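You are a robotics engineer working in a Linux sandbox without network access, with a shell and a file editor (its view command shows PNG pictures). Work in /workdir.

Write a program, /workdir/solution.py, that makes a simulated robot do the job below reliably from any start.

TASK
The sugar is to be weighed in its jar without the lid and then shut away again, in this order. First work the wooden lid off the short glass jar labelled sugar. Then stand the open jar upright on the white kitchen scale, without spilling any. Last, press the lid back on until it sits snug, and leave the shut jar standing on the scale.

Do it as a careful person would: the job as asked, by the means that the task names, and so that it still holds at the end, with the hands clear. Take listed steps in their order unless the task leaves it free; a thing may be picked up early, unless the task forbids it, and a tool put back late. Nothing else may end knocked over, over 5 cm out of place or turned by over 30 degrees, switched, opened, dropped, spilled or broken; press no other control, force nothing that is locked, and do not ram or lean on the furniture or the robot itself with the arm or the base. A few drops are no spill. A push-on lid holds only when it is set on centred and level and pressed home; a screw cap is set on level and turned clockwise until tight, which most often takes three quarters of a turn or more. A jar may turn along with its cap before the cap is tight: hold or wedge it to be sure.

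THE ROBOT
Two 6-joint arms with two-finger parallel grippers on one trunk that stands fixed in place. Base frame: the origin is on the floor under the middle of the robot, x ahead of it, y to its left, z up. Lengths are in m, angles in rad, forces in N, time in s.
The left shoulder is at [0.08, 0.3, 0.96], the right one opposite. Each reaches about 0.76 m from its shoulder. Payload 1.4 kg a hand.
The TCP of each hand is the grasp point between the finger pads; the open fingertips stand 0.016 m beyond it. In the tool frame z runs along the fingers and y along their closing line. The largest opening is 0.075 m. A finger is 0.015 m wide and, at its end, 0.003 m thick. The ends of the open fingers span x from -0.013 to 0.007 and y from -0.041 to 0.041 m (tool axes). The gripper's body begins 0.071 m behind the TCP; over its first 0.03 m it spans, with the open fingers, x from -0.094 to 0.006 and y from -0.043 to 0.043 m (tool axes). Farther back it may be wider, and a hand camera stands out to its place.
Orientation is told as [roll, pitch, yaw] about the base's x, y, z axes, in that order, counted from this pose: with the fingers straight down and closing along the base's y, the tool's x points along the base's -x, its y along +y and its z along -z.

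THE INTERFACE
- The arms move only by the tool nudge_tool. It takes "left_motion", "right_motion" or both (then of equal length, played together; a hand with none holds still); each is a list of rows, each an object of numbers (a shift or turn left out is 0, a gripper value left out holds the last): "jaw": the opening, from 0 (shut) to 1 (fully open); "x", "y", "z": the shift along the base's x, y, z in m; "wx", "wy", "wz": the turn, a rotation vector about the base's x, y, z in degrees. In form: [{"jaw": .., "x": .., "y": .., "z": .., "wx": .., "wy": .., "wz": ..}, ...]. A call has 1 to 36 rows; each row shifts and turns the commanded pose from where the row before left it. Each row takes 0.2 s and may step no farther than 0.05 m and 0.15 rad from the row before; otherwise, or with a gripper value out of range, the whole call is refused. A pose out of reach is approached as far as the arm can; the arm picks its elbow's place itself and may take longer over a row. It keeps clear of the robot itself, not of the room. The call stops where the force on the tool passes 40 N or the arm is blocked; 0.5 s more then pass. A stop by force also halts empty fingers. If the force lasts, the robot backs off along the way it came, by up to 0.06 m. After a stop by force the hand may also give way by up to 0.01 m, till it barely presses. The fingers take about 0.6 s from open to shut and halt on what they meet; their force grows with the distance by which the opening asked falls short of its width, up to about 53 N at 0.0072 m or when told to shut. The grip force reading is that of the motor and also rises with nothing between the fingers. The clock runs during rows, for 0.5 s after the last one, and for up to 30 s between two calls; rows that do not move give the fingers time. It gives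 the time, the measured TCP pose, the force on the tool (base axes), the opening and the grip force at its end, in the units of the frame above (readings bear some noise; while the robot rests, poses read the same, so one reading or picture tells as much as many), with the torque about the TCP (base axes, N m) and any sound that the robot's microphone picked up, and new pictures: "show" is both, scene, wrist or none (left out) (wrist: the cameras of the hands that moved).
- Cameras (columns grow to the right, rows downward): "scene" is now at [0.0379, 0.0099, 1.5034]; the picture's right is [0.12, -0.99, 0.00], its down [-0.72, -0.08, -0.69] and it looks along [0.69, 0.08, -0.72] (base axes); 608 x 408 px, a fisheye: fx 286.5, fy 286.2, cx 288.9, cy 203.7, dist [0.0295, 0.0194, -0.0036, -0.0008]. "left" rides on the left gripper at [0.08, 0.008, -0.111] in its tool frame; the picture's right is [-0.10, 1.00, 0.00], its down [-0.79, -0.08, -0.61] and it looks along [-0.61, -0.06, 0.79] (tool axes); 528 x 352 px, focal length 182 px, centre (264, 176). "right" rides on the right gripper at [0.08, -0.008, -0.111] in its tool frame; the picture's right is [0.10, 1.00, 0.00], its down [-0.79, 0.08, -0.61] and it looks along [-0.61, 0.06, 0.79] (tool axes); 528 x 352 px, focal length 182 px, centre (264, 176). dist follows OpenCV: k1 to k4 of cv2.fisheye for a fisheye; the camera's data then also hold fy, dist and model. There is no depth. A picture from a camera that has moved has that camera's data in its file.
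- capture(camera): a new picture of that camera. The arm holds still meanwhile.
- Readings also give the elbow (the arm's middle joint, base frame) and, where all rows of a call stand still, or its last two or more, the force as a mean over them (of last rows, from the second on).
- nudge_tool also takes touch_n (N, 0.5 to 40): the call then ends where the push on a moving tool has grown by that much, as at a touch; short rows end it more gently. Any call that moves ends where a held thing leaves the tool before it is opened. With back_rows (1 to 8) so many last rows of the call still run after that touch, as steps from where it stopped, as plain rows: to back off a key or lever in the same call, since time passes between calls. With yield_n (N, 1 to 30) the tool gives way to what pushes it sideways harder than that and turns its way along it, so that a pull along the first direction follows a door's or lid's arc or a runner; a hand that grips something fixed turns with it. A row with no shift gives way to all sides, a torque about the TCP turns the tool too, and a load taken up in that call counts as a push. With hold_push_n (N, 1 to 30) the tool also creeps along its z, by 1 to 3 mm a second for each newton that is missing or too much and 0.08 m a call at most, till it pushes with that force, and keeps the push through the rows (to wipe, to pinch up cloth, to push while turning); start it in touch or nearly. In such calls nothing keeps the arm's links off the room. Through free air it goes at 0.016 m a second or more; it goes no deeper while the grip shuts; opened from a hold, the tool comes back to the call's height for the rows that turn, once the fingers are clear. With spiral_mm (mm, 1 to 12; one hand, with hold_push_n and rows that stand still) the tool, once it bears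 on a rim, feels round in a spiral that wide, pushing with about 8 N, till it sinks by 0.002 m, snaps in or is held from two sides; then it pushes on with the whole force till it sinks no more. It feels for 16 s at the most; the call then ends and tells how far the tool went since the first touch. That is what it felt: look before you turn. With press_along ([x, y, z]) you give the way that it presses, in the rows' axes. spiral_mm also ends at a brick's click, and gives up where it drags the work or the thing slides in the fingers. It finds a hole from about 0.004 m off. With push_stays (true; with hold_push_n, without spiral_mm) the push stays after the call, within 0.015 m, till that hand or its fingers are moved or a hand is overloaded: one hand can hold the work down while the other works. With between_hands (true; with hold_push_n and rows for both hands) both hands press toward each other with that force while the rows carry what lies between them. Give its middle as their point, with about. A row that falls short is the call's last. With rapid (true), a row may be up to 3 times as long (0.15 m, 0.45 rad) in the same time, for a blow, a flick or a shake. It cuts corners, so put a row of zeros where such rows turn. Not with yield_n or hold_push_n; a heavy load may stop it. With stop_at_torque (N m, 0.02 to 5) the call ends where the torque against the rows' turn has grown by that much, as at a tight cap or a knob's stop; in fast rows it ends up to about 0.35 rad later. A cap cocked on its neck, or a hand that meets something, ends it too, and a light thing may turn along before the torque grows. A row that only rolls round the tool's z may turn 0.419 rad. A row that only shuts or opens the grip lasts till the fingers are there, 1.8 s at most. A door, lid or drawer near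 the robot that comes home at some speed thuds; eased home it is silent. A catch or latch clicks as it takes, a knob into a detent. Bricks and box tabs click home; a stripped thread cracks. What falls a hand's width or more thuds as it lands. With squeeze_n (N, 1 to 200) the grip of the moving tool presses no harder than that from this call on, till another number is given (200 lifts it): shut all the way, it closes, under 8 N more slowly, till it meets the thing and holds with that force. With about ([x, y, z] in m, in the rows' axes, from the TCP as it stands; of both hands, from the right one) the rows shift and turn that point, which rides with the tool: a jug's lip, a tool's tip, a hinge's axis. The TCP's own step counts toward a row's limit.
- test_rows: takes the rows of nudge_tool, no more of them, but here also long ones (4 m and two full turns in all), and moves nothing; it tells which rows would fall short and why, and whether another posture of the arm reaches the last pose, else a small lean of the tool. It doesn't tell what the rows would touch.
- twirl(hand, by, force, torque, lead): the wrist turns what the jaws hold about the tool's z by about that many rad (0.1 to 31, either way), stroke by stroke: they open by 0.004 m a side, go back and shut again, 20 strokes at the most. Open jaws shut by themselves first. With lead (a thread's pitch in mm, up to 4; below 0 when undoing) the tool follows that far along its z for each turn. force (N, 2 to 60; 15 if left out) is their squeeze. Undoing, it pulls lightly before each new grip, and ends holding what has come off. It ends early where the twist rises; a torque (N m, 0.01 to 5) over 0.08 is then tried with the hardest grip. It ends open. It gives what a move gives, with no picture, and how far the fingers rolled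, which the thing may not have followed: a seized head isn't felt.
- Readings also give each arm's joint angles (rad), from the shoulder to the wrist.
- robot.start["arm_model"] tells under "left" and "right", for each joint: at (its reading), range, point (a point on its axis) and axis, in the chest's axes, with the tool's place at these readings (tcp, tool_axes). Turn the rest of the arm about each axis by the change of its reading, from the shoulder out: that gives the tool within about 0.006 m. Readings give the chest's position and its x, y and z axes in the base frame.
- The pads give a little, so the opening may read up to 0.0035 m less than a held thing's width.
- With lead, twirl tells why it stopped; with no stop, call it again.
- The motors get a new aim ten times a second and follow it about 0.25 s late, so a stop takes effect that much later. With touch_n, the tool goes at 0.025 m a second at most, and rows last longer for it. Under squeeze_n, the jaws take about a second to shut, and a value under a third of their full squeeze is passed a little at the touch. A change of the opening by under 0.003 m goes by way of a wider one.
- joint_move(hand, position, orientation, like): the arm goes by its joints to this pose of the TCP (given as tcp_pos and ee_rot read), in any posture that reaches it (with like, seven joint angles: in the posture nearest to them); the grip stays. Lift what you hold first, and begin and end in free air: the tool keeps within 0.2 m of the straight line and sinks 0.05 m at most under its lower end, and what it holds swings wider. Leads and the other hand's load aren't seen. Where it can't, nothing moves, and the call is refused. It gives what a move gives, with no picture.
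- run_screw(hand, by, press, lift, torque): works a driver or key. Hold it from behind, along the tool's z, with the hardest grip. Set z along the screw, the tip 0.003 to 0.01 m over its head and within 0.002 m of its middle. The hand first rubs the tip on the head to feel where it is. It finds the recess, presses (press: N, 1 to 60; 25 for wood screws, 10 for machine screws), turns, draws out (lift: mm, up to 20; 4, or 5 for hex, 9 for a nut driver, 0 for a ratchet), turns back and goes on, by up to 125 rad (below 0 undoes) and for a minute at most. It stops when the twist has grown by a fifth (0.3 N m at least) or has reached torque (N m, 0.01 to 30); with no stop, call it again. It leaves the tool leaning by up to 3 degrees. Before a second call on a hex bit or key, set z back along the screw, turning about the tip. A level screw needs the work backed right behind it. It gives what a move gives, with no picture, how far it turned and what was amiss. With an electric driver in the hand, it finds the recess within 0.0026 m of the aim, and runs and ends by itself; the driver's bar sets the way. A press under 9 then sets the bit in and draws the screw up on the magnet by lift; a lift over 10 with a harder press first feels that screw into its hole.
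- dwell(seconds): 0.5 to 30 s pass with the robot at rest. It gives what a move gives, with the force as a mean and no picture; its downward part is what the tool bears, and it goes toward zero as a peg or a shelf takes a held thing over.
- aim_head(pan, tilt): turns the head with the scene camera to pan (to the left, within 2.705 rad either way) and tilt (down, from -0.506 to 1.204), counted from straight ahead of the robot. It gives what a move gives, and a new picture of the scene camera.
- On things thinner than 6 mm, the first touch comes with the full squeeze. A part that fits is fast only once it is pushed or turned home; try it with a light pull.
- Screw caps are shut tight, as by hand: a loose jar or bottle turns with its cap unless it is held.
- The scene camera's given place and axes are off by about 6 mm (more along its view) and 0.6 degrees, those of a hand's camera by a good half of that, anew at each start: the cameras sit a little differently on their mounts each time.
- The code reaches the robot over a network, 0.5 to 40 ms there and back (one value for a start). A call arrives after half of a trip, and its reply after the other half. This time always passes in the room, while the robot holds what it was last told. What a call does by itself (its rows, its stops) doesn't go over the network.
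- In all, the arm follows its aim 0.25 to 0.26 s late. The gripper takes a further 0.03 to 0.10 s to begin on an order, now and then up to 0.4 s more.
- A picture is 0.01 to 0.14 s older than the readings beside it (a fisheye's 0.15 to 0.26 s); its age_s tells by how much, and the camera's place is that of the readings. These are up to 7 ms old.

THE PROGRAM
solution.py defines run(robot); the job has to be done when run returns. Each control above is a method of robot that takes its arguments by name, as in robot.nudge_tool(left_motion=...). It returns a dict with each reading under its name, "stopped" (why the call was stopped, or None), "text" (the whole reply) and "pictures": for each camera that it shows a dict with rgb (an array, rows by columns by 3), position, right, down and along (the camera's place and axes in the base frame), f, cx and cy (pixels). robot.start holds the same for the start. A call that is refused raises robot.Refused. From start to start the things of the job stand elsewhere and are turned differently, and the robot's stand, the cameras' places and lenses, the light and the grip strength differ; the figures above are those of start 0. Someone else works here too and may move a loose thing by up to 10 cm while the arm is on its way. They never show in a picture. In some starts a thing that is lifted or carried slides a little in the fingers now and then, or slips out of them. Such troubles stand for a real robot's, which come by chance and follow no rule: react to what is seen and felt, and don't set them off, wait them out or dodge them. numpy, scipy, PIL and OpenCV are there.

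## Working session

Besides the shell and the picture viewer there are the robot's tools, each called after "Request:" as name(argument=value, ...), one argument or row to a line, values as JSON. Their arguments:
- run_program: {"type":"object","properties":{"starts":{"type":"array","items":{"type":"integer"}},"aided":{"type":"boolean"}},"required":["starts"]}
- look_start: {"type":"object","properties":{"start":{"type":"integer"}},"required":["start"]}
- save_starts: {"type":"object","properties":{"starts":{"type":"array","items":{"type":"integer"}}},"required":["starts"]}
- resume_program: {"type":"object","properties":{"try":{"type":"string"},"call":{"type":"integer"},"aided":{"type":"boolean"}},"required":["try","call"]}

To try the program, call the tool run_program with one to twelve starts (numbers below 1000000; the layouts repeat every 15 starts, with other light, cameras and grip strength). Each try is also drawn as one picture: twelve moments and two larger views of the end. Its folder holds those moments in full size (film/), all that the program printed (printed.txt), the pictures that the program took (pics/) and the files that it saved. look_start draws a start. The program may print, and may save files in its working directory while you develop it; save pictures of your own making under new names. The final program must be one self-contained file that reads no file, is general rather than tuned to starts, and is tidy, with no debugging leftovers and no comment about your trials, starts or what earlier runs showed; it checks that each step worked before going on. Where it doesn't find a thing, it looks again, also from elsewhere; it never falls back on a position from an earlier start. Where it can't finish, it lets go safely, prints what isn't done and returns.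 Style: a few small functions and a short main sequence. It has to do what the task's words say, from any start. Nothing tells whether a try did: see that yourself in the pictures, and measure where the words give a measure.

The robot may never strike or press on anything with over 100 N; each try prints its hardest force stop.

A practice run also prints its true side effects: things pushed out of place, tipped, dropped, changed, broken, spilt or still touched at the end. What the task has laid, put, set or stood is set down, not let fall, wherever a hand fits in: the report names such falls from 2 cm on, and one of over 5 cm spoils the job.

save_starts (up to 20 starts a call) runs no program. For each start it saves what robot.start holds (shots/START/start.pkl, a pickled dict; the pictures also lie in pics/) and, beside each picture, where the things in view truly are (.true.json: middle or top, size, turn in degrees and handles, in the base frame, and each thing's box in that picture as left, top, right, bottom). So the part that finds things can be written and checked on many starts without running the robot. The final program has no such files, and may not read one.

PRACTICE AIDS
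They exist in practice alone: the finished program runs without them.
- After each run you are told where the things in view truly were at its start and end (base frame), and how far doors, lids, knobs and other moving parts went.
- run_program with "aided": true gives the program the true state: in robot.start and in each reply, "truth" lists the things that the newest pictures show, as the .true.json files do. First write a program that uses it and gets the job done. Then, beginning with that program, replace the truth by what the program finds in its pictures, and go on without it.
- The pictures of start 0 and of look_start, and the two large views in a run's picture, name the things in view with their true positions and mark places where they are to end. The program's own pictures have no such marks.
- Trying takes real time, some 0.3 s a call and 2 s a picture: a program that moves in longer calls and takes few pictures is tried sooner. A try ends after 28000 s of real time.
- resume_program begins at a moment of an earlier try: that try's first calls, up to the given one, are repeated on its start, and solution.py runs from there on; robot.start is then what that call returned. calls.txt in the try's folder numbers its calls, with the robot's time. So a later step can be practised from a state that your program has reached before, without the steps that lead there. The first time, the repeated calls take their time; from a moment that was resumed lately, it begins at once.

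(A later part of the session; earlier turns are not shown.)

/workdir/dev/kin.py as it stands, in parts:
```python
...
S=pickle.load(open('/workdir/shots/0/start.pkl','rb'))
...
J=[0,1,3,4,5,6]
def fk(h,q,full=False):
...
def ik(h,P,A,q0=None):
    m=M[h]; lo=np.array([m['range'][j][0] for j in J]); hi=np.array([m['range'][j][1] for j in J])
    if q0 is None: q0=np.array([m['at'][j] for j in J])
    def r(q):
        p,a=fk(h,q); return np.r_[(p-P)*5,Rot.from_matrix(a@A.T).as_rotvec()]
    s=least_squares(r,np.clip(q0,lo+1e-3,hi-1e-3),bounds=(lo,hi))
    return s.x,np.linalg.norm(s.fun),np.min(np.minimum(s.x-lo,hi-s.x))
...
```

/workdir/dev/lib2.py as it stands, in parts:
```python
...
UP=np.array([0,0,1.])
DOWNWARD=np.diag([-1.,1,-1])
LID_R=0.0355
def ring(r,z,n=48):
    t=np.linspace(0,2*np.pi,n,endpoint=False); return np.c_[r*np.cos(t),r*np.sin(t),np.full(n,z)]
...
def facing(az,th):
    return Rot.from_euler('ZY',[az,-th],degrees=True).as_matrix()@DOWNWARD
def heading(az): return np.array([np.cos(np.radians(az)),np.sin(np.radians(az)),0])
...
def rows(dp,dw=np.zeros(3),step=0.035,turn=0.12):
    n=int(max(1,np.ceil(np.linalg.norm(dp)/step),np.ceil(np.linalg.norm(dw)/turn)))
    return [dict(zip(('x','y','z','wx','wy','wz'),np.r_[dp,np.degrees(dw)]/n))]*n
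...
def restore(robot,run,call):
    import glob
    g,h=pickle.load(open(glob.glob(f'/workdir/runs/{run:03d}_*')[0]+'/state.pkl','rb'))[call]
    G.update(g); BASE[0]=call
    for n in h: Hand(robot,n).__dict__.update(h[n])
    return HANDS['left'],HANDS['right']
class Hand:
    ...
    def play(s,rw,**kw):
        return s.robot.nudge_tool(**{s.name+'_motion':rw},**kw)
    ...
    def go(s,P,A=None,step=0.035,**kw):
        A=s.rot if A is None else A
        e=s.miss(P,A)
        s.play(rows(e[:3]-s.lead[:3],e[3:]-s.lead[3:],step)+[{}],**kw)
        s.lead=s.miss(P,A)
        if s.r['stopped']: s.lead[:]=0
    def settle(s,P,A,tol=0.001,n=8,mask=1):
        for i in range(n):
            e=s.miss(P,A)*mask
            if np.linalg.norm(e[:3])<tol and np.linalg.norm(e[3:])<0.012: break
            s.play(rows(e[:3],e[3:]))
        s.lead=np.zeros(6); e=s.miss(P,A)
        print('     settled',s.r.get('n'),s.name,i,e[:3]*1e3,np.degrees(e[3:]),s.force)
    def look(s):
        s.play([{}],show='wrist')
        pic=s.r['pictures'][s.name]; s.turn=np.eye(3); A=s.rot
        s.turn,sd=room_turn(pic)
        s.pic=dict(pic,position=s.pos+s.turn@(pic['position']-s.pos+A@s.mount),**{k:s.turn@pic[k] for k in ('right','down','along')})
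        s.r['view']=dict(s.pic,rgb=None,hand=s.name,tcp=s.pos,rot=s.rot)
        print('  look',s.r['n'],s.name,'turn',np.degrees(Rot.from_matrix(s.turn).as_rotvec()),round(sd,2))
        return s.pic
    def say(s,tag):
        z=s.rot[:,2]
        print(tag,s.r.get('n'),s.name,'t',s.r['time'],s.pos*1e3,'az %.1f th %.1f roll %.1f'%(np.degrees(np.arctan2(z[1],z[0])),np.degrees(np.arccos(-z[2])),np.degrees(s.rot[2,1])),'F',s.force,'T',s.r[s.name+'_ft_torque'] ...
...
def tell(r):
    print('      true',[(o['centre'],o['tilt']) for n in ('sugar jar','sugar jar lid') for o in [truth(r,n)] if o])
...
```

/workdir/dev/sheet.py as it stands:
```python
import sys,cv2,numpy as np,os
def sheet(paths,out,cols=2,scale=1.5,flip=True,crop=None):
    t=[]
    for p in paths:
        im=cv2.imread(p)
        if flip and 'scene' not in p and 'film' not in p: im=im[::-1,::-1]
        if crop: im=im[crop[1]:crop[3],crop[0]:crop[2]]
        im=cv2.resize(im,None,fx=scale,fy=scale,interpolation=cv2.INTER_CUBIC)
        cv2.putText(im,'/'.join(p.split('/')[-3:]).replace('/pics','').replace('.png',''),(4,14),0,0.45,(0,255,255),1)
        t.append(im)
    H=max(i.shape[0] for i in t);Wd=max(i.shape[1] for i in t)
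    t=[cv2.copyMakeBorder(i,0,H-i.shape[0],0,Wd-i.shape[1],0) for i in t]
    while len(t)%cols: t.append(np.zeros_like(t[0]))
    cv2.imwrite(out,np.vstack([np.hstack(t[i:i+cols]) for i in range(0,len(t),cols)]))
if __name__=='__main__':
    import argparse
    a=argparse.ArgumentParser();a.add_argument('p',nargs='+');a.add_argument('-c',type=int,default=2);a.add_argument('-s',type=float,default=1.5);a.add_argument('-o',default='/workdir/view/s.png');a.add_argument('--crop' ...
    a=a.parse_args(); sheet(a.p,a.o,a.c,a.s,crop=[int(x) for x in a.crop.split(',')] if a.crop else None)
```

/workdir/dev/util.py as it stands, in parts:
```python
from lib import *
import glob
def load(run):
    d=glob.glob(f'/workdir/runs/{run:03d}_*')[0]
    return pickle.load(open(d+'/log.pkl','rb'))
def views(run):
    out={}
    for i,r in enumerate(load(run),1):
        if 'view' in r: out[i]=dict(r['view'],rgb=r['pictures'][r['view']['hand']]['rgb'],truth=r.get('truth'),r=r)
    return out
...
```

```bash
cd /workdir; grep -v "^  pull\|^       [0-9]" runs/009_start4/printed.txt | cut -c1-170; grep "^  pull\|^       [0-9]" runs/009_start4/printed.txt | head -24 | cut -c1-150
```

```text
left mount [ 4.8 -0.4 -1. ] 0.9815950920245399
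right mount [ 1.6 -0.3  4.4] 1.0
  look 5 left turn [ 0.3 -1.5 -1.1] 0.18
  look 7 left turn [ 1.2 -1.7 -0.7] 0.25
lid [681.4 109.8 981.8] 0.88 rel [111.2   4.3 -42.4]
      true [([0.673, 0.11, 0.934], 0), ([0.673, 0.11, 0.987], 0)]
     settled 16 left 7 [-0.2  0.2  0.1] [-0.1 -0.3  0. ] [-2.2  2.4 -0.9]
  look 17 left turn [ 1.2 -1.5 -0.8] 0.31
lid [680.4 107.5 982.7] 0.72 rel [59.4 -2.3 30.9]
      true [([0.673, 0.11, 0.934], 0), ([0.673, 0.11, 0.987], 0)]
     settled 21 left 3 [-0.   0.3  0.2] [-0.2 -0.1 -0.2] [ 2.4 -0.4  0.1]
  look 22 left turn [ 1.2 -1.4 -0.6] 0.32
lid [679. 107. 982.] 0.63 rel [28.6 -0.8 41.8]
      true [([0.673, 0.11, 0.934], 0), ([0.673, 0.11, 0.987], 0)]
     settled 25 left 2 [-0.1  0.   0.8] [ 0.1 -0.2  0.1] [ 3.6 -1.2  0.3]
  look 26 left turn [ 1.2 -1.3 -0.5] 0.3
lid [679.2 107.1 982.2] 0.5 rel [ 6.8  0.2 43.1]
      true [([0.673, 0.11, 0.934], 0), ([0.673, 0.11, 0.987], 0)]
gripped 27 left t 29.1 [672.5 108.5 939.1] az -17.3 th 67.9 roll -0.1 F [-4.1  1.8  0.2] T [-0.04, -0.12, -0.01] gap 0.0713 56.8
bias [ 6. -3. -5.]
  lift 28 left t 29.8 [672.5 108.8 939.7] az -17.3 th 67.7 roll -0.1 F [-2.7  1.7 -1.7] T [-0.03, -0.24, 0.03] gap 0.0713 57.0
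  lift 29 left t 30.6 [671.9 109.2 940.6] az -17.2 th 67.1 roll -0.0 F [ 4.7 -1.4 -2.6] T [-0.09, -0.17, 0.09] gap 0.0713 57.1
  lift 30 left t 31.5 [671.8 109.7 941.1] az -17.0 th 67.1 roll 0.0 F [10.5 -3.6 -2.2] T [0.04, 0.1, 0.06] gap 0.0713 57.3
  lift 31 left t 32.2 [670.6 109.3 941. ] az -17.0 th 66.5 roll 0.1 F [-5.9  2.4 -4.4] T [-0.09, -0.2, 0.07] gap 0.0713 56.7
  lift 32 left t 33.0 [669.9 109.5 941.7] az -17.1 th 66.6 roll 0.1 F [ 7.  -2.7 -3.5] T [-0.04, 0.02, 0.06] gap 0.0713 57.1
  lift 33 left t 33.7 [669.9 110.2 942. ] az -17.1 th 66.6 roll 0.1 F [-1.5  1.1 -4.9] T [-0.09, -0.13, 0.07] gap 0.0713 57.1
  lift 34 left t 34.4 [669.5 109.4 943.1] az -17.2 th 66.7 roll 0.1 F [ 6.  -0.9 -4.2] T [-0.03, -0.01, 0.04] gap 0.0713 57.2
  lift 35 left t 35.2 [669.7 109.4 943.4] az -17.2 th 66.7 roll 0.0 F [-3.2  1.5 -5.5] T [0.02, -0.01, 0.04] gap 0.0713 56.8
  lift 36 left t 35.9 [671.2 108.8 947.5] az -17.5 th 67.5 roll -0.1 F [-0.9  0.3 -5.9] T [0.03, 0.03, 0.02] gap 0.0713 57.1
  lift 37 left t 36.6 [673.3 108.2 956.3] az -17.5 th 68.4 roll 0.1 F [ 0.7 -0.1 -5.6] T [-0.06, 0.02, 0.0] gap 0.0713 56.7
  look 38 left turn [ 1.3 -1.1 -0.5] 0.29
      true [([0.673, 0.108, 0.949], 0), ([0.673, 0.108, 1.002], 0)]
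  look 40 left turn [ 1.1 -1.8 -0.7] 0.23
      true [([0.582, 0.082, 0.965], 4), ([0.582, 0.085, 1.018], 4)]
     settled 43 left 3 [ 0.4 -1.3  1.3] [-0.2 -0.1  0. ] [-5.   1.7 -2.5]
  lower 44 left t 43.0 [580.7  88.2 947.4] az -40.0 th 67.7 roll 0.1 F [-3.5  1.7 -2.7] T [0.04, 0.09, -0.03] gap 0.0713 57.3
  lower 45 left t 43.7 [583.5  87.  947.6] az -39.9 th 68.6 roll 0.0 F [-0.7  2.4  0.3] T [0.06, 0.12, -0.05] gap 0.0713 56.6
  lower 46 left t 44.4 [581.8  87.3 943. ] az -40.0 th 68.4 roll 0.1 F [ 2.3 -0.2 -1.5] T [0.01, 0.02, 0.01] gap 0.0713 56.9
  lower 47 left t 45.4 [580.9  86.6 940.1] az -39.7 th 68.6 roll 0.3 F [-4.6  2.2 -1.4] T [0.03, 0.03, 0.04] gap 0.0713 57.2
  lower 48 left t 46.1 [581.5  87.5 939.8] az -39.5 th 68.6 roll 0.3 F [-5.1  1.5  0.1] T [0.07, 0.12, 0.08] gap 0.0713 57.0
  lower 49 left t 46.8 [581.4  87.6 939.9] az -39.8 th 68.6 roll 0.2 F [-1.8 -0.2  0.7] T [0.15, 0.24, 0.07] gap 0.0713 56.7
  lower 50 left t 47.6 [582.9  86.8 939.6] az -40.0 th 68.8 roll 0.2 F [-5.2  1.3  0.4] T [0.09, 0.06, 0.08] gap 0.0713 57.1
  look 51 left turn [ 1.  -1.9 -0.5] 0.24
      true [([0.582, 0.085, 0.935], 1), ([0.581, 0.086, 0.988], 1)]
W [588.3  82.4 874.7] [586.  83. 875.]
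   !! 52 None ["left hand out of reach, approached as far as the arm can: row 1 (row 1: the arm can't take that pose from this posture; short by 0.0 m and 0.052 rad)"]
opened 52 left t 50.0 [582.6  86.9 939.4] az -39.8 th 68.9 roll 0.2 F [ 0.5 -0.1 -0.2] T [0.03, 0.0, 0.03] gap 0.0752 0.0
     settled 54 left 1 [ 0.3 -1.1  0.2] [ 0.1 -0.1  0.1] [-1.  -0.8  3. ]
     settled 55 left 0 [-1.2  0.1 -0.4] [-0.1  0.2  0. ] [ 0.5 -1.4  1.9]
     settled 56 left 0 [ 0.2 -0.2 -1. ] [-0.1  0.2 -0.1] [ 0.  -0.4  2.2]
  look 57 left turn [ 1.1 -1.9 -0.2] 0.37
      true [([0.583, 0.085, 0.934], 0), ([0.583, 0.085, 0.987], 0)]
     settled 65 left 7 [-0.8 -0.2 -0.2] [ 0.1 -0.  -0. ] [ 2.9 -0.5 -0.3]
gripped 66 left t 62.4 [583.9  87.6 896.6] az -39.9 th 90.1 roll 0.0 F [1.5 0.1 0.7] T [0.01, 0.12, 0.02] gap 0.0713 57.0
  look 68 right turn [-1.1  7.6  0.5] 0.28
lid [ 571.9  102.5 1009.6] 0.76 rel [137.3  21.4 -10.8]
      true [([0.582, 0.085, 0.934], 0), ([0.582, 0.085, 0.987], 0)]
     settled 70 right 1 [0.  0.2 0.7] [ 0.3 -0.2  0.1] [-6.7 -4.8  0.2]
  look 71 right turn [-2.6  7.4  0.7] 0.36
lid [ 568.4  102.  1014.5] 0.79 rel [58.7  3.1 -4.6]
      true [([0.582, 0.085, 0.934], 0), ([0.582, 0.085, 0.987], 0)]
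     settled 74 right 2 [-0.2 -0.3  0.5] [-0.1 -0.2  0.1] [ 0.1 -1.   0.9]
  look 75 right turn [-3.2  7.   1.3] 0.35
lid [ 567.   101.7 1015.5] 0.62 rel [28.9  1.4 -0.4]
      true [([0.582, 0.085, 0.934], 0), ([0.582, 0.085, 0.987], 0)]
     settled 80 right 4 [-0.7 -0.4 -0.5] [-0.2  0.2  0. ] [2.2 1.8 2.1]
  look 81 right turn [-3.4  7.2  1. ] 0.32
lid [ 566.5  100.8 1015.5] 0.48 rel [ 4.4  0.6 -2.3]
      true [([0.582, 0.085, 0.934], 0), ([0.582, 0.085, 0.987], 0)]
gripped 82 right t 80.5 [ 565.2   96.4 1017.6] az 69.9 th 78.0 roll 0.0 F [-4.1 -2.3 -0.3] T [0.01, -0.03, -0.05] gap 0.0695 57.4
 82 left t 80.5 [583.8  87.7 896.6] az -39.9 th 90.1 roll 0.0 F [ 0.1 -0.7  0.5] T [0.0, 0.07, 0.01] gap 0.0713 56.6
   !! 98 stopped in row 1 (right hand): the arm was blocked; the commanded pose is now the measured one ['heard: pop', 'stops so far: 1', 'stopped in row 1 (right hand): 
   !! 99 None ['stops so far: 1']
  look 99 right turn [-3.3  7.6  0.6] 0.34
      true [([0.584, 0.083, 0.934], 1), ([0.584, 0.083, 0.987], 1)]
   !! 100 None ['stops so far: 1']
   !! 101 None ['stops so far: 1']
  look 101 right turn [-3.5  8.2  1.6] 0.36
      true [([0.584, 0.083, 0.934], 1), ([0.583, 0.084, 0.996], 1)]
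   !! 102 None ['stops so far: 1']
  pull 83 left t 81.2 [583.7  87.6 896.5] az -39.9 th 90.1 roll -0.1 F [-0.1  0.5  1.2] T [0.06, 0.29, 0.07] gap 0.0713 56.8
       83 right t 81.2 [ 565.1   96.6 1017.8] az 69.9 th 77.9 roll 0.0 F [-8.8 -6.3 -2.8] T [0.27, -0.28, -0.07] gap 0.0695 57.1
  pull 84 left t 81.9 [583.9  87.5 896.3] az -39.8 th 90.4 roll -0.0 F [-1.6  0.5  4.1] T [0.15, 0.49, 0.02] gap 0.0713 57.2
       84 right t 81.9 [ 565.8   96.2 1018.1] az 70.0 th 77.7 roll -0.2 F [-11.3  -5.6  -2.6] T [0.05, -0.33, -0.11] gap 0.0695 56.9
  pull 85 left t 82.7 [584.2  87.3 896.3] az -39.8 th 91.0 roll -0.2 F [-4.1  0.1  5.3] T [0.11, 0.53, 0.09] gap 0.0713 57.1
       85 right t 82.7 [ 565.7   96.7 1019. ] az 70.0 th 77.6 roll -0.5 F [-2.2 -1.5 -1.2] T [0.09, -0.29, 0.05] gap 0.0695 56.7
  pull 86 left t 83.4 [584.4  87.5 896.1] az -40.0 th 90.9 roll -0.1 F [-4.7 -1.2  3.8] T [-0.03, 0.36, 0.18] gap 0.0713 56.7
       86 right t 83.4 [ 566.    96.5 1019.5] az 69.9 th 77.5 roll -0.5 F [-2.7 -1.1 -3.4] T [0.2, -0.5, -0.03] gap 0.0695 56.9
  pull 87 left t 84.1 [584.1  86.6 896. ] az -40.1 th 90.9 roll -0.1 F [-2.4  0.1  1.8] T [-0.05, 0.35, 0.07] gap 0.0713 57.1
       87 right t 84.1 [ 566.4   95.6 1019.3] az 69.7 th 77.5 roll -0.4 F [-3.5 -0.6 -3.1] T [0.16, -0.57, 0.02] gap 0.0695 56.9
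  pull 88 left t 85.1 [584.3  87.1 895.6] az -40.0 th 90.8 roll -0.1 F [-1.6  0.8  3.4] T [-0.19, 0.38, 0.0] gap 0.0713 57.1
       88 right t 85.1 [ 567.    94.9 1019. ] az 69.7 th 77.5 roll 0.1 F [-7.2 -4.  -4.7] T [0.13, -0.69, -0.13] gap 0.0695 56.3
  pull 89 left t 85.8 [584.1  86.7 895.4] az -40.1 th 90.8 roll 0.0 F [-3.3  1.4  5. ] T [-0.16, 0.48, -0.02] gap 0.0713 56.9
       89 right t 85.8 [ 566.    96.4 1019.8] az 69.8 th 77.6 roll 0.0 F [ 4.   2.4 -1.9] T [-0.08, -0.57, -0.02] gap 0.0695 56.8
  pull 90 left t 86.5 [584.1  86.5 895.3] az -40.2 th 90.7 roll 0.0 F [-3.6  0.5  4.4] T [-0.23, 0.49, 0.05] gap 0.0713 56.9
       90 right t 86.5 [ 565.8   96.2 1020.1] az 69.8 th 77.6 roll 0.0 F [ 0.8  0.4 -6.2] T [0.1, -0.78, -0.12] gap 0.0695 57.1
  pull 91 left t 87.3 [584.3  87.  895. ] az -40.0 th 90.7 roll 0.0 F [-4.3  1.4  6.6] T [-0.26, 0.61, -0.04] gap 0.0713 57.1
       91 right t 87.3 [ 566.2   96.  1020.3] az 69.8 th 77.6 roll 0.0 F [ 0.3  0.5 -5. ] T [0.03, -0.77, -0.08] gap 0.0695 57.1
  pull 92 left t 88.0 [584.2  86.3 895. ] az -40.0 th 90.7 roll 0.0 F [-4.9  1.2  6.1] T [-0.25, 0.44, -0.11] gap 0.0713 56.8
       92 right t 88.0 [ 566.2   95.6 1020.3] az 69.8 th 77.6 roll 0.0 F [ 0.3  0.6 -4.3] T [0.03, -0.76, -0.09] gap 0.0695 57.0
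  pull 93 left t 88.8 [584.8  86.9 895. ] az -40.0 th 90.6 roll 0.2 F [-5.7  2.1  6.3] T [-0.32, 0.47, -0.01] gap 0.0713 57.4
       93 right t 88.8 [ 566.2   95.9 1021.1] az 69.6 th 77.7 roll 0.0 F [ 0.6  0.  -6.3] T [0.07, -0.88, -0.01] gap 0.0695 56.5
  pull 94 left t 89.5 [585.   87.1 894.7] az -39.9 th 90.7 roll 0.2 F [-6.9  1.2  9.5] T [-0.24, 0.58, 0.0] gap 0.0713 56.9
       94 right t 89.5 [ 566.3   95.5 1021.2] az 69.7 th 77.7 roll 0.2 F [ 1.6 -0.3 -5.7] T [0.01, -0.97, -0.05] gap 0.0695 56.8
```

View /workdir/runs/009_start4/film.png

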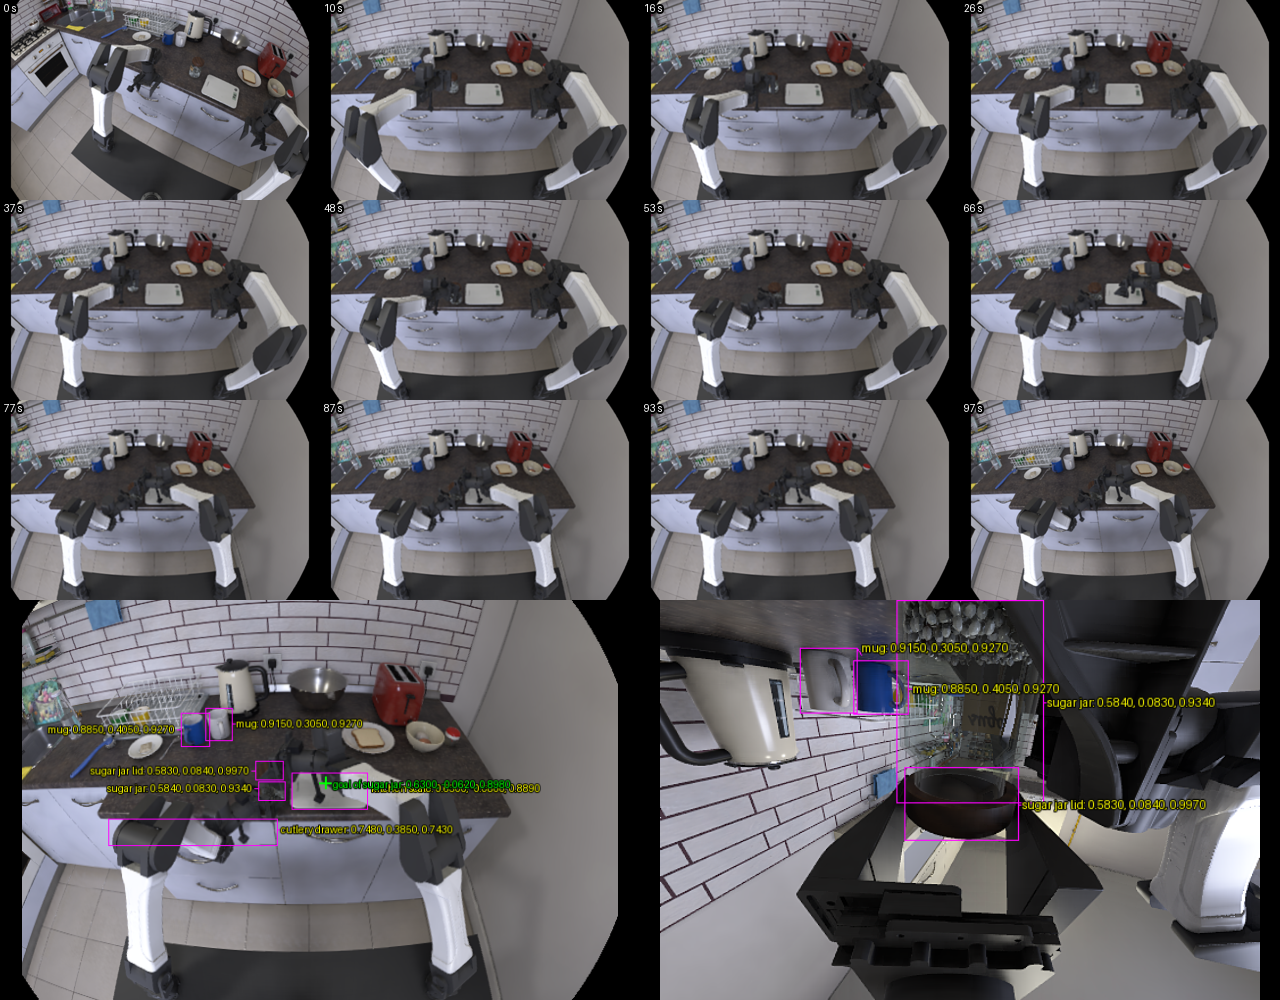

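```bash
cd /workdir/dev; sed -i 's/from lib import/from lib2 import/' util.py; cat > t4.py <<'E'
from util import *
import kin,sys
for run in (9,10):
  L=load(run); S=pickle.load(open('/workdir/shots/%d/start.pkl'%{9:4,10:11}[run],'rb'))
  for h in ('left','right'):
    kin.M=S['arm_model']
    def pose(r): return np.array(r[h+'_tcp_pos']),Rot.from_euler('xyz',r[h+'_ee_rot']).as_matrix()@DOWNWARD
    def jac(q):
        p,a=kin.fk(h,q); J=[]
        for k in range(6):
            p2,a2=kin.fk(h,q+1e-5*np.eye(6)[k]); J.append(np.r_[p2-p,Rot.from_matrix(a2@a.T).as_rotvec()]/1e-5)
        return np.array(J).T
    P,A=pose(S); X=[];Y=[]
    for r in L:
        k,kw=r['args']
        for row in kw.get(h+'_motion',[]):
            P=P+[row.get(c,0) for c in 'xyz']; A=Rot.from_rotvec([row.get('w'+c,0) for c in 'xyz'],degrees=True).as_matrix()@A
        p,a=pose(r)
        if r['stopped'] or 'out of reach' in r['text']: print('reset',r['n'],h,(P-p)*1e3,np.degrees(Rot.from_matrix(A@a.T).as_rotvec())); break
        q=np.array(r[h+'_joint angles'])[kin.J]
        pm,am=kin.fk(h,q); qc,e,_=kin.ik(h,pm+P-p,A@a.T@am,q)
        if e>1e-3: continue
        X.append(qc-q); Y.append(-jac(q).T@np.r_[r[h+'_contact_force'],r[h+'_ft_torque']])
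        if h=='right' and r['n']>80 and run==9: print(r['n'],(P-p)*1e3,np.degrees(X[-1]),np.round(Y[-1],2).tolist())
    X=np.array(X);Y=np.array(Y)
    print(run,h,len(X),[ '%.1f %.2f (%.2f)'%(*np.polyfit(X[:,k],Y[:,k],1),np.corrcoef(X[:,k],Y[:,k])[0,1]) for k in range(6)])
E
python3 t4.py; cd ..; ls runs/009_start4/pics/*.png | tr '\n' ' '; python3 dev/sheet.py $(ls runs/009_start4/pics/*_left.png | sed -n '2p;3p;5p;6p;9p;10p') $(ls runs/009_start4/pics/*_right.png | sed -n '2p;4p;5p') -c 3 -s 1.15
```

```text
reset 4 left [ -9.4  -1.2 -11.7] [ 2.9  4.5 -0.4]
9 left 3 ['-59908.3 373.75 (-0.42)', '66.3 0.32 (0.18)', '75.0 -0.38 (0.25)', '-160.5 0.95 (-0.48)', '-22956.7 353.58 (-0.99)', '-3176.6 14.97 (-0.97)']
reset 4 right [-1.  -1.1  1.7] [-0.3 -0.3 -0.2]
9 right 3 ['-561.0 -0.08 (-0.41)', '46.4 -0.06 (0.89)', '118.4 -0.62 (1.00)', '-92.4 -0.13 (-0.95)', '-0.5 -0.08 (-0.01)', '18.9 0.07 (0.51)']
runs/009_start4/pics/000_left.png runs/009_start4/pics/000_right.png runs/009_start4/pics/000_scene.png runs/009_start4/pics/003_scene.png runs/009_start4/pics/005_left.png runs/009_start4/pics/007_left.png runs/009_start4/pics/019_left.png runs/009_start4/pics/025_left.png runs/009_start4/pics/030_left.png runs/009_start4/pics/044_left.png runs/009_start4/pics/046_left.png runs/009_start4/pics/059_left.png runs/009_start4/pics/066_left.png runs/009_start4/pics/079_right.png runs/009_start4/pics/082_right.png runs/009_start4/pics/087_right.png runs/009_start4/pics/094_right.png runs/009_start4/pics/115_right.png runs/009_start4/pics/117_right.png runs/009_start4/pics/118_scene.png Traceback (most recent call last):
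  File "/workdir/dev/t4.py", line 4, in <module>
    L=load(run); S=pickle.load(open('/workdir/shots/%d/start.pkl'%{9:4,10:11}[run],'rb'))
  File "/workdir/dev/util.py", line 4, in load
    d=glob.glob(f'/workdir/runs/{run:03d}_*')[0]
      ~~~~~~~~~~~~~~~~~~~~~~~~~~~~~~~~~~~~~~~^^^
IndexError: list index out of range
```

View /workdir/view/s.png

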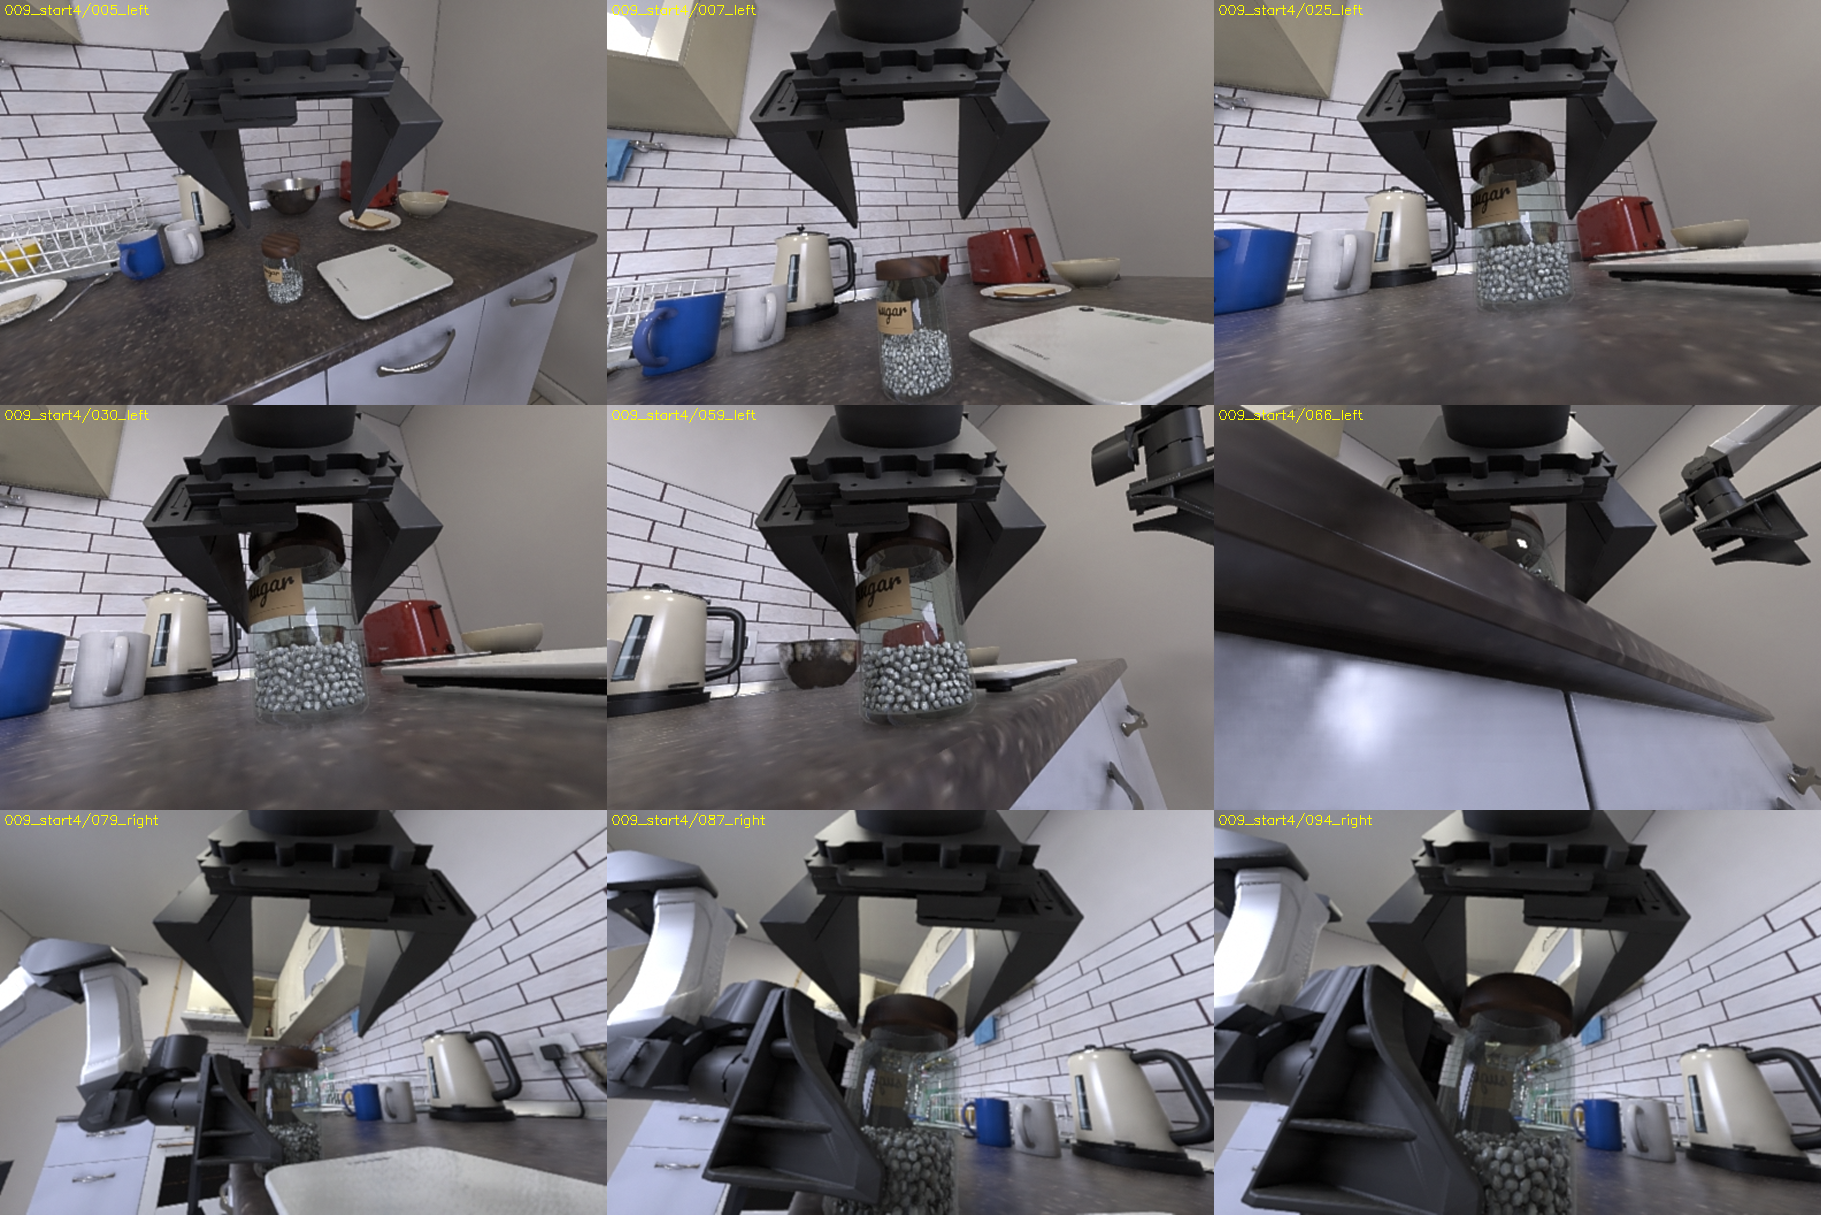

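```bash
cd /workdir/dev; python3 - <<'E'
s=open('util.py').read()
s=s.replace("""def load(run):
    d=glob.glob(f'/workdir/runs/{run:03d}_*')[0]""","""def load(run):
    d=glob.glob(f'/workdir/runs/{run:03d}_*' if isinstance(run,int) else '/workdir/runs/'+run)[0]""").replace("out[i]=dict","out[r.get('n',i)]=dict")
open('util.py','w').write(s)
s=open('lib2.py').read()
s=s.replace("glob.glob(f'/workdir/runs/{run:03d}_*')[0]+","'/workdir/runs/'+run+")
open('lib2.py','w').write(s)
s=open('t4.py').read()
s=s.replace("for run in (9,10):","for run in ('009_start4','009_start11'):").replace("'/workdir/shots/%d/start.pkl'%{9:4,10:11}[run]","'/workdir/shots/%s/start.pkl'%run[9:]").replace("run==9","run=='009_start4'")
s=s.replace("""if r['stopped'] or 'out of reach' in r['text']: print('reset',r['n'],h,(P-p)*1e3,np.degrees(Rot.from_matrix(A@a.T).as_rotvec())); break""","""if r['stopped'] or h+' hand out of reach' in r['text']:
            print('reset',r['n'],h,(P-p)*1e3,np.degrees(Rot.from_matrix(A@a.T).as_rotvec()),r[h+'_joint angles'],[l for l in r['text'].split('\\n') if 'reach' in l]); P,A=p,a""")
open('t4.py','w').write(s)
E
python3 t4.py; grep '!!' ../runs/009_start11/printed.txt
```

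```text
reset 52 left [ 6.2 -4.1 10.2] [-0.9 -2.7 -0.9] [0.286, 0.497, 0.0, 1.808, -0.323, 1.189, -0.129] ["left hand out of reach, approached as far as the arm can: row 1 (row 1: the arm can't take that pose from this posture; short by 0.0 m and 0.052 rad)"]
reset 98 left [-18.1  16.8 -73. ] [6.1 8.3 1.7] [0.26, 0.763, 0.0, 2.051, -1.251, 1.133, 0.035] []
009_start4 left 102 ['41.9 0.02 (0.41)', '54.0 -0.51 (0.93)', '32.4 -0.60 (0.71)', '5.7 0.05 (0.31)', '6.5 0.08 (0.30)', '9.0 -0.02 (0.94)']
81 [-1.6  1.3 -8.1] [ 0.1  0.5  0.4 -0.1 -0.   0.4] [0.23, 0.8, 1.04, 0.47, -0.23, 0.08]
82 [-1.2  1.4 -7.9] [ 0.2  0.6  0.3 -0.   0.1  0.2] [-0.41, 0.12, -0.78, -0.37, 0.4, -0.11]
83 [-1.1  1.2 -4.1] [ 0.1  0.3 -0.2  0.5 -0.1  0.3] [-0.24, -0.72, -2.4, -0.97, 0.78, -0.12]
84 [-1.7  1.4 -0.4] [ 0.1  0.1 -0.3  0.5 -0.2  0.7] [-1.53, -0.55, -2.63, -1.13, 1.13, -0.11]
85 [-2.2  1.1  2.7] [ 0.  -0.2 -0.1  0.1 -0.3  1.5] [-0.16, -0.29, -0.61, -0.14, 0.24, 0.17]
86 [-3.   1.   6.2] [-0.  -0.5 -0.1 -0.2 -0.6  2.3] [-0.48, -1.39, -1.39, -0.36, 0.24, 0.27]
87 [-4.2  1.8 10.4] [-0.  -0.7 -0.2 -0.4 -0.9  3. ] [-1.1, -1.13, -1.27, -0.3, 0.44, 0.32]
88 [-6.   3.3 14.7] [ 0.1 -1.  -0.3 -0.5 -1.2  3.1] [-0.68, -1.74, -2.59, -0.89, 0.56, 0.32]
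89 [-6.8  3.3 17.9] [ 0.1 -1.2 -0.2 -0.8 -1.4  3.3] [0.39, -0.99, 0.27, 0.42, -0.52, 0.67]
90 [-7.4  3.5 21.6] [ 0.1 -1.5 -0.4 -0.9 -1.7  3.6] [0.24, -3.14, -1.9, -0.46, -0.34, 0.67]
91 [-8.4  3.9 25.4] [ 0.1 -1.7 -0.4 -1.  -1.9  3.8] [-0.05, -2.42, -1.47, -0.28, -0.21, 0.67]
92 [-9.4  4.7 29.4] [ 0.1 -1.9 -0.6 -1.  -2.2  4. ] [-0.1, -2.0, -1.16, -0.15, -0.2, 0.66]
93 [-10.4   5.2  32.6] [ 0.1 -2.1 -0.8 -1.  -2.6  4.1] [0.25, -3.11, -1.93, -0.43, -0.24, 0.78]
94 [-11.5   6.1  36.5] [ 0.2 -2.3 -1.1 -0.9 -2.8  4.1] [0.83, -2.73, -1.51, -0.21, -0.46, 0.93]
95 [-12.6   7.3  40.4] [ 0.3 -2.4 -1.3 -1.1 -3.1  4.2] [-0.62, -2.98, -3.21, -1.03, 0.43, 0.6]
96 [-13.8   8.6  44.1] [ 0.4 -2.6 -1.4 -1.4 -3.4  4.3] [-0.13, -3.7, -3.04, -0.92, -0.01, 0.73]
97 [-14.9   9.6  47.5] [ 0.4 -2.7 -1.6 -1.9 -3.7  4.4] [-0.28, -4.2, -2.61, -0.7, -0.29, 0.77]
reset 98 right [-17.   11.6  54.6] [ 5.3 -1.4  4.4] [0.511, 0.707, 0.0, 1.374, -0.356, 0.908, -0.188] []
98 [0. 0. 0.] [0. 0. 0. 0. 0. 0.] [0.03, -0.51, -0.6, -0.27, 0.06, -0.02]
99 [-0.1  0.1  0. ] [ 0. -0.  0. -0.  0. -0.] [0.18, -1.26, -1.05, -0.43, -0.02, 0.07]
100 [ 0.1 -0.9 10.4] [-0.1 -0.7 -0.4  0.1 -0.3 -0.3] [0.19, -1.81, -1.0, -0.41, -0.27, 0.02]
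101 [ 0.1 -0.9 10.3] [-0.1 -0.7 -0.4  0.1 -0.3 -0.3] [-0.58, -1.63, -0.94, -0.37, -0.04, 0.04]
102 [ 0.1 -0.9 10.1] [-0.1 -0.7 -0.4  0.1 -0.3 -0.3] [0.21, -1.55, -0.87, -0.35, -0.21, 0.02]
009_start4 right 102 ['-39.8 -0.08 (-0.29)', '68.3 -0.22 (0.92)', '84.7 -0.08 (0.59)', '14.7 -0.08 (0.32)', '5.0 0.10 (0.24)', '9.4 -0.00 (0.91)']
reset 4 left [ -7.1  -1.6 -10.5] [ 2.1  4.2 -0.6] [0.34, 0.686, 0.0, 0.333, 1.433, 1.613, 0.08] ['left hand out of reach, approached as far as the arm can: row 7 (row 7: joint 4 at its end (1 is at the shoulder); short by 0.009 m and 0.017 rad)']
009_start11 left 95 ['20.7 0.20 (0.14)', '42.8 -1.64 (0.77)', '-5.2 -0.49 (-0.13)', '5.1 0.36 (0.37)', '2.4 -0.00 (0.15)', '0.4 -0.00 (0.11)']
009_start11 right 95 ['-32.1 0.07 (-0.08)', '19.4 -0.18 (0.46)', '48.1 -0.01 (0.51)', '-11.6 -0.03 (-0.11)', '29.4 -0.04 (0.29)', '-18.0 0.07 (-0.40)']
   !! 4 None ['left hand out of reach, approached as far as the arm can: row 7 (row 7: joint 4 at its end (1 is at the shoulder); short by 0.009 m and 0.017 rad)']
   !! 89 None ['heard: pop']
```

```bash
cd /workdir/dev; python3 - <<'E'
s=open('lib2.py').read()
s=s.replace('''    def look(s):''','''    def give(s,force):
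        m=s.model; R=np.eye(3); t=np.zeros(3); lines=[]
        for q,at,point,axis in zip(s.r[s.name+'_joint angles'],m['at'],np.array(m['point']),np.array(m['axis'])):
            lines.append((R@point+t,R@axis))
            Q=Rot.from_rotvec(axis*(q-at)).as_matrix(); t,R=t+R@(point-Q@point),R@Q
        J=np.array([np.r_[np.cross(a,R@m['tcp']+t-p),a] for p,a in lines])
        return J.T@(J[:,:3]@force/STIFF)
    def look(s):''').replace('LID_R=0.0355','LID_R=0.0355\nSTIFF=np.array([80,80,80,80,10,10,10.])')
open('lib2.py','w').write(s)
E
cat > e7.py <<'E'
def main(robot):
    import pickle
    L,R=restore(robot,'009_start4',82)
    print(L.give(UP)*1e3,R.give(UP)*1e3)
    for i in range(25):
        a=L.give(-UP*(1 if i>2 else 0.3)); b=R.give(UP)
        r=robot.nudge_tool(left_motion=rows(a[:3],a[3:],1,1),right_motion=rows(b[:3],b[3:],1,1)); L.say('  pull'); R.say('      ')
        if r.get('heard') or r['stopped']: break
    R.look(); tell(R.r)
E
cat lib2.py e7.py > ../solution.py
```

```text
(no output)
```

Request:
resume_program(
  try="009_start4",
  call=82,
  aided=true,
)

```text
start 4: the program ran to its end; ended at 84 s after 4 calls; force stops 0; side effects: jar sugar is still touched; jar sugar/cap is still touched; picture: runs/010_start4/film.png
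truly, at the start (base frame, m): sugar jar middle [0.673, 0.11, 0.934], turned -143.0 degrees; kitchen scale pan top [0.63, -0.062, 0.898], turned 0.0 degrees; kitchen scale tare button middle [0.685, -0.166, 0.899], slid to -0.0 (shut 0.0, open 0.002); kitchen scale middle [0.63, -0.08, 0.889], turned 0.0 degrees; sugar jar lid middle [0.673, 0.11, 0.987], turned -143.0 degrees; cutlery drawer middle [0.748, 0.385, 0.743], slid to 0.0 (shut 0.0, open 0.4)
truly, at the end (base frame, m): sugar jar middle [0.582, 0.086, 0.934], turned -166.0 degrees; kitchen scale pan top [0.63, -0.062, 0.898], turned 0.0 degrees; sugar jar lid middle [0.585, 0.088, 0.996], turned -166.0 degrees; kitchen scale middle [0.63, -0.08, 0.889], turned 0.0 degrees; kitchen scale tare button middle [0.685, -0.166, 0.899], slid to -0.0 (shut 0.0, open 0.002); cutlery drawer middle [0.748, 0.385, 0.743], slid to 0.0 (shut 0.0, open 0.4); mug middle [0.915, 0.305, 0.927], turned -155.0 degrees; mug middle [0.885, 0.405, 0.927], turned 170.0 degrees
truly, parts that move: kitchen scale tare button slides from 0 (shut) to 2 (open) mm: -0 at the start, -0 to -0 on the way, -0 at the end; cutlery drawer slides from 0 (shut) to 400 (open) mm: 0 at the start, 0 to 0 on the way, 0 at the end; kettle switch turns from 0 (shut) to 14 (open) degrees: 0 at the start, 0 to 0 on the way, 0 at the end
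[  2.3  -0.6  10.3  -8.5 -32.6   0.3] [  1.4   1.   11.3  16.4 -29.3   1.4]
  pull 83 left t 81.6 [583.7  87.8 897.6] az -40.6 th 92.8 roll 1.5 F [ 0.9 -0.4 -0.7] T [-0.11, -0.08, -0.01] gap 0.0717 57.2
       83 right t 81.6 [ 564.8   97.1 1019. ] az 70.0 th 77.9 roll 0.1 F [0.2 0.4 0.1] T [-0.09, 0.04, 0.0] gap 0.0692 56.7
  pull 84 left t 82.3 [583.7  87.9 897.5] az -40.6 th 92.8 roll 1.5 F [ 0.6  0.2 -0.3] T [-0.08, -0.08, 0.04] gap 0.0717 56.8
       84 right t 82.3 [ 564.9   97.  1019.4] az 69.9 th 77.9 roll 0.0 F [-2.  -1.6 -1.3] T [-0.05, 0.0, 0.01] gap 0.0692 57.0
   !! 85 None ['heard: pop']
  pull 85 left t 83.0 [583.6  87.1 897.1] az -40.6 th 92.7 roll 1.4 F [ 1.2 -1.   3. ] T [-0.08, 0.07, -0.05] gap 0.0716 56.2
       85 right t 83.0 [ 566.8   98.5 1028.8] az 69.9 th 79.4 roll -1.0 F [-1.  -1.7 -1.8] T [-0.07, 0.05, -0.02] gap 0.0692 56.9
  look 86 right turn [-4.   8.2  2.3] 0.38
      true [([0.582, 0.086, 0.934], 0), ([0.585, 0.088, 0.996], 2)]
```

```bash
cd /workdir/dev; python3 - <<'E'
s=open('e6.py').read()
open('st.py','w').write(s[:s.index('def main')])
E
cat > e8.py <<'E'
def push(H,f):
    a=H.give(f); H.play(rows(a[:3],a[3:],0.01))
def main(robot):
    L,R=restore(robot,'009_start4',82)
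    A=facing(70,78); P0=R.pos
    for i in range(25):
        a=L.give(-UP*(1 if i>2 else 0.3)); b=R.give(UP)
        r=robot.nudge_tool(left_motion=rows(a[:3],a[3:],1,1),right_motion=rows(b[:3],b[3:],1,1)); L.say('  pull'); R.say('      ')
        if r.get('heard') or r['stopped']: break
    R.go(P0+0.04*UP,A,step=0.01); R.settle(P0+0.04*UP,A,0.003); R.look(); tell(R.r)
    G['lidz']=P0[2]; G['park']=P0+[0.05,-0.33,0.05]
    R.go(P0+[-0.01,-0.12,0.05],facing(50,78)); R.go(G['park'],facing(10,78))
    L.play([{'jaw':1},{},{}]); L.say('opened'); L.lead[:]=0
    W=G['W']; A=facing(-40,84); P=W+0.066*UP-0.007*heading(-40)
    L.go(P,A,step=0.01); L.settle(P,A,0.0015); L.look(); tell(L.r); L.settle(P,A,0.0015)
    L.play([{'jaw':0},{},{}]); L.say('gripped')
    robot.aim_head(pan=0,tilt=0.85)
    push(L,3.5*UP); L.say('loaded')
    L.go(P+0.033*UP,A,step=0.01); L.say('up'); L.settle(P+0.033*UP,A,0.003); L.look(); tell(L.r)
    pan=G['scale']+[0,0.018,0]; pan[2]=G['z0']+0.018
    A=facing(-28,84); P=pan+0.066*UP-0.007*heading(-28)
    L.go(P+0.015*UP,A,step=0.02); L.look(); tell(L.r); L.settle(P+0.01*UP,A,0.002)
    L.go(P,A,step=0.005); L.say('down'); push(L,-3.5*UP); L.say('unloaded'); L.look(); tell(L.r)
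    L.play([{'jaw':1},{},{}]); L.say('opened'); L.lead[:]=0; L.look(); tell(L.r)
    L.go(L.pos-0.06*heading(-28),step=0.015); L.look(); tell(L.r)
    L.go(pan+0.17*UP-0.09*heading(-50),facing(-50,78)); L.look()
    G['pan']=pan
    off=np.r_[P0[:2]+0.006*heading(70)[:2]-W[:2],0]; print('off',off*1e3)
    A=facing(35,78); seat=pan+off; seat[2]=G['lidz']+0.018; G['seat']=seat
    R.go(seat+0.04*UP-0.07*heading(35),A); R.look(); tell(R.r)
    R.go(seat+0.03*UP-0.006*heading(35),A,step=0.02); R.settle(seat+0.03*UP-0.006*heading(35),A); R.look(); tell(R.r); L.look(); tell(L.r)
E
cat lib2.py st.py e8.py > ../solution.py
```

```text
(no output)
```

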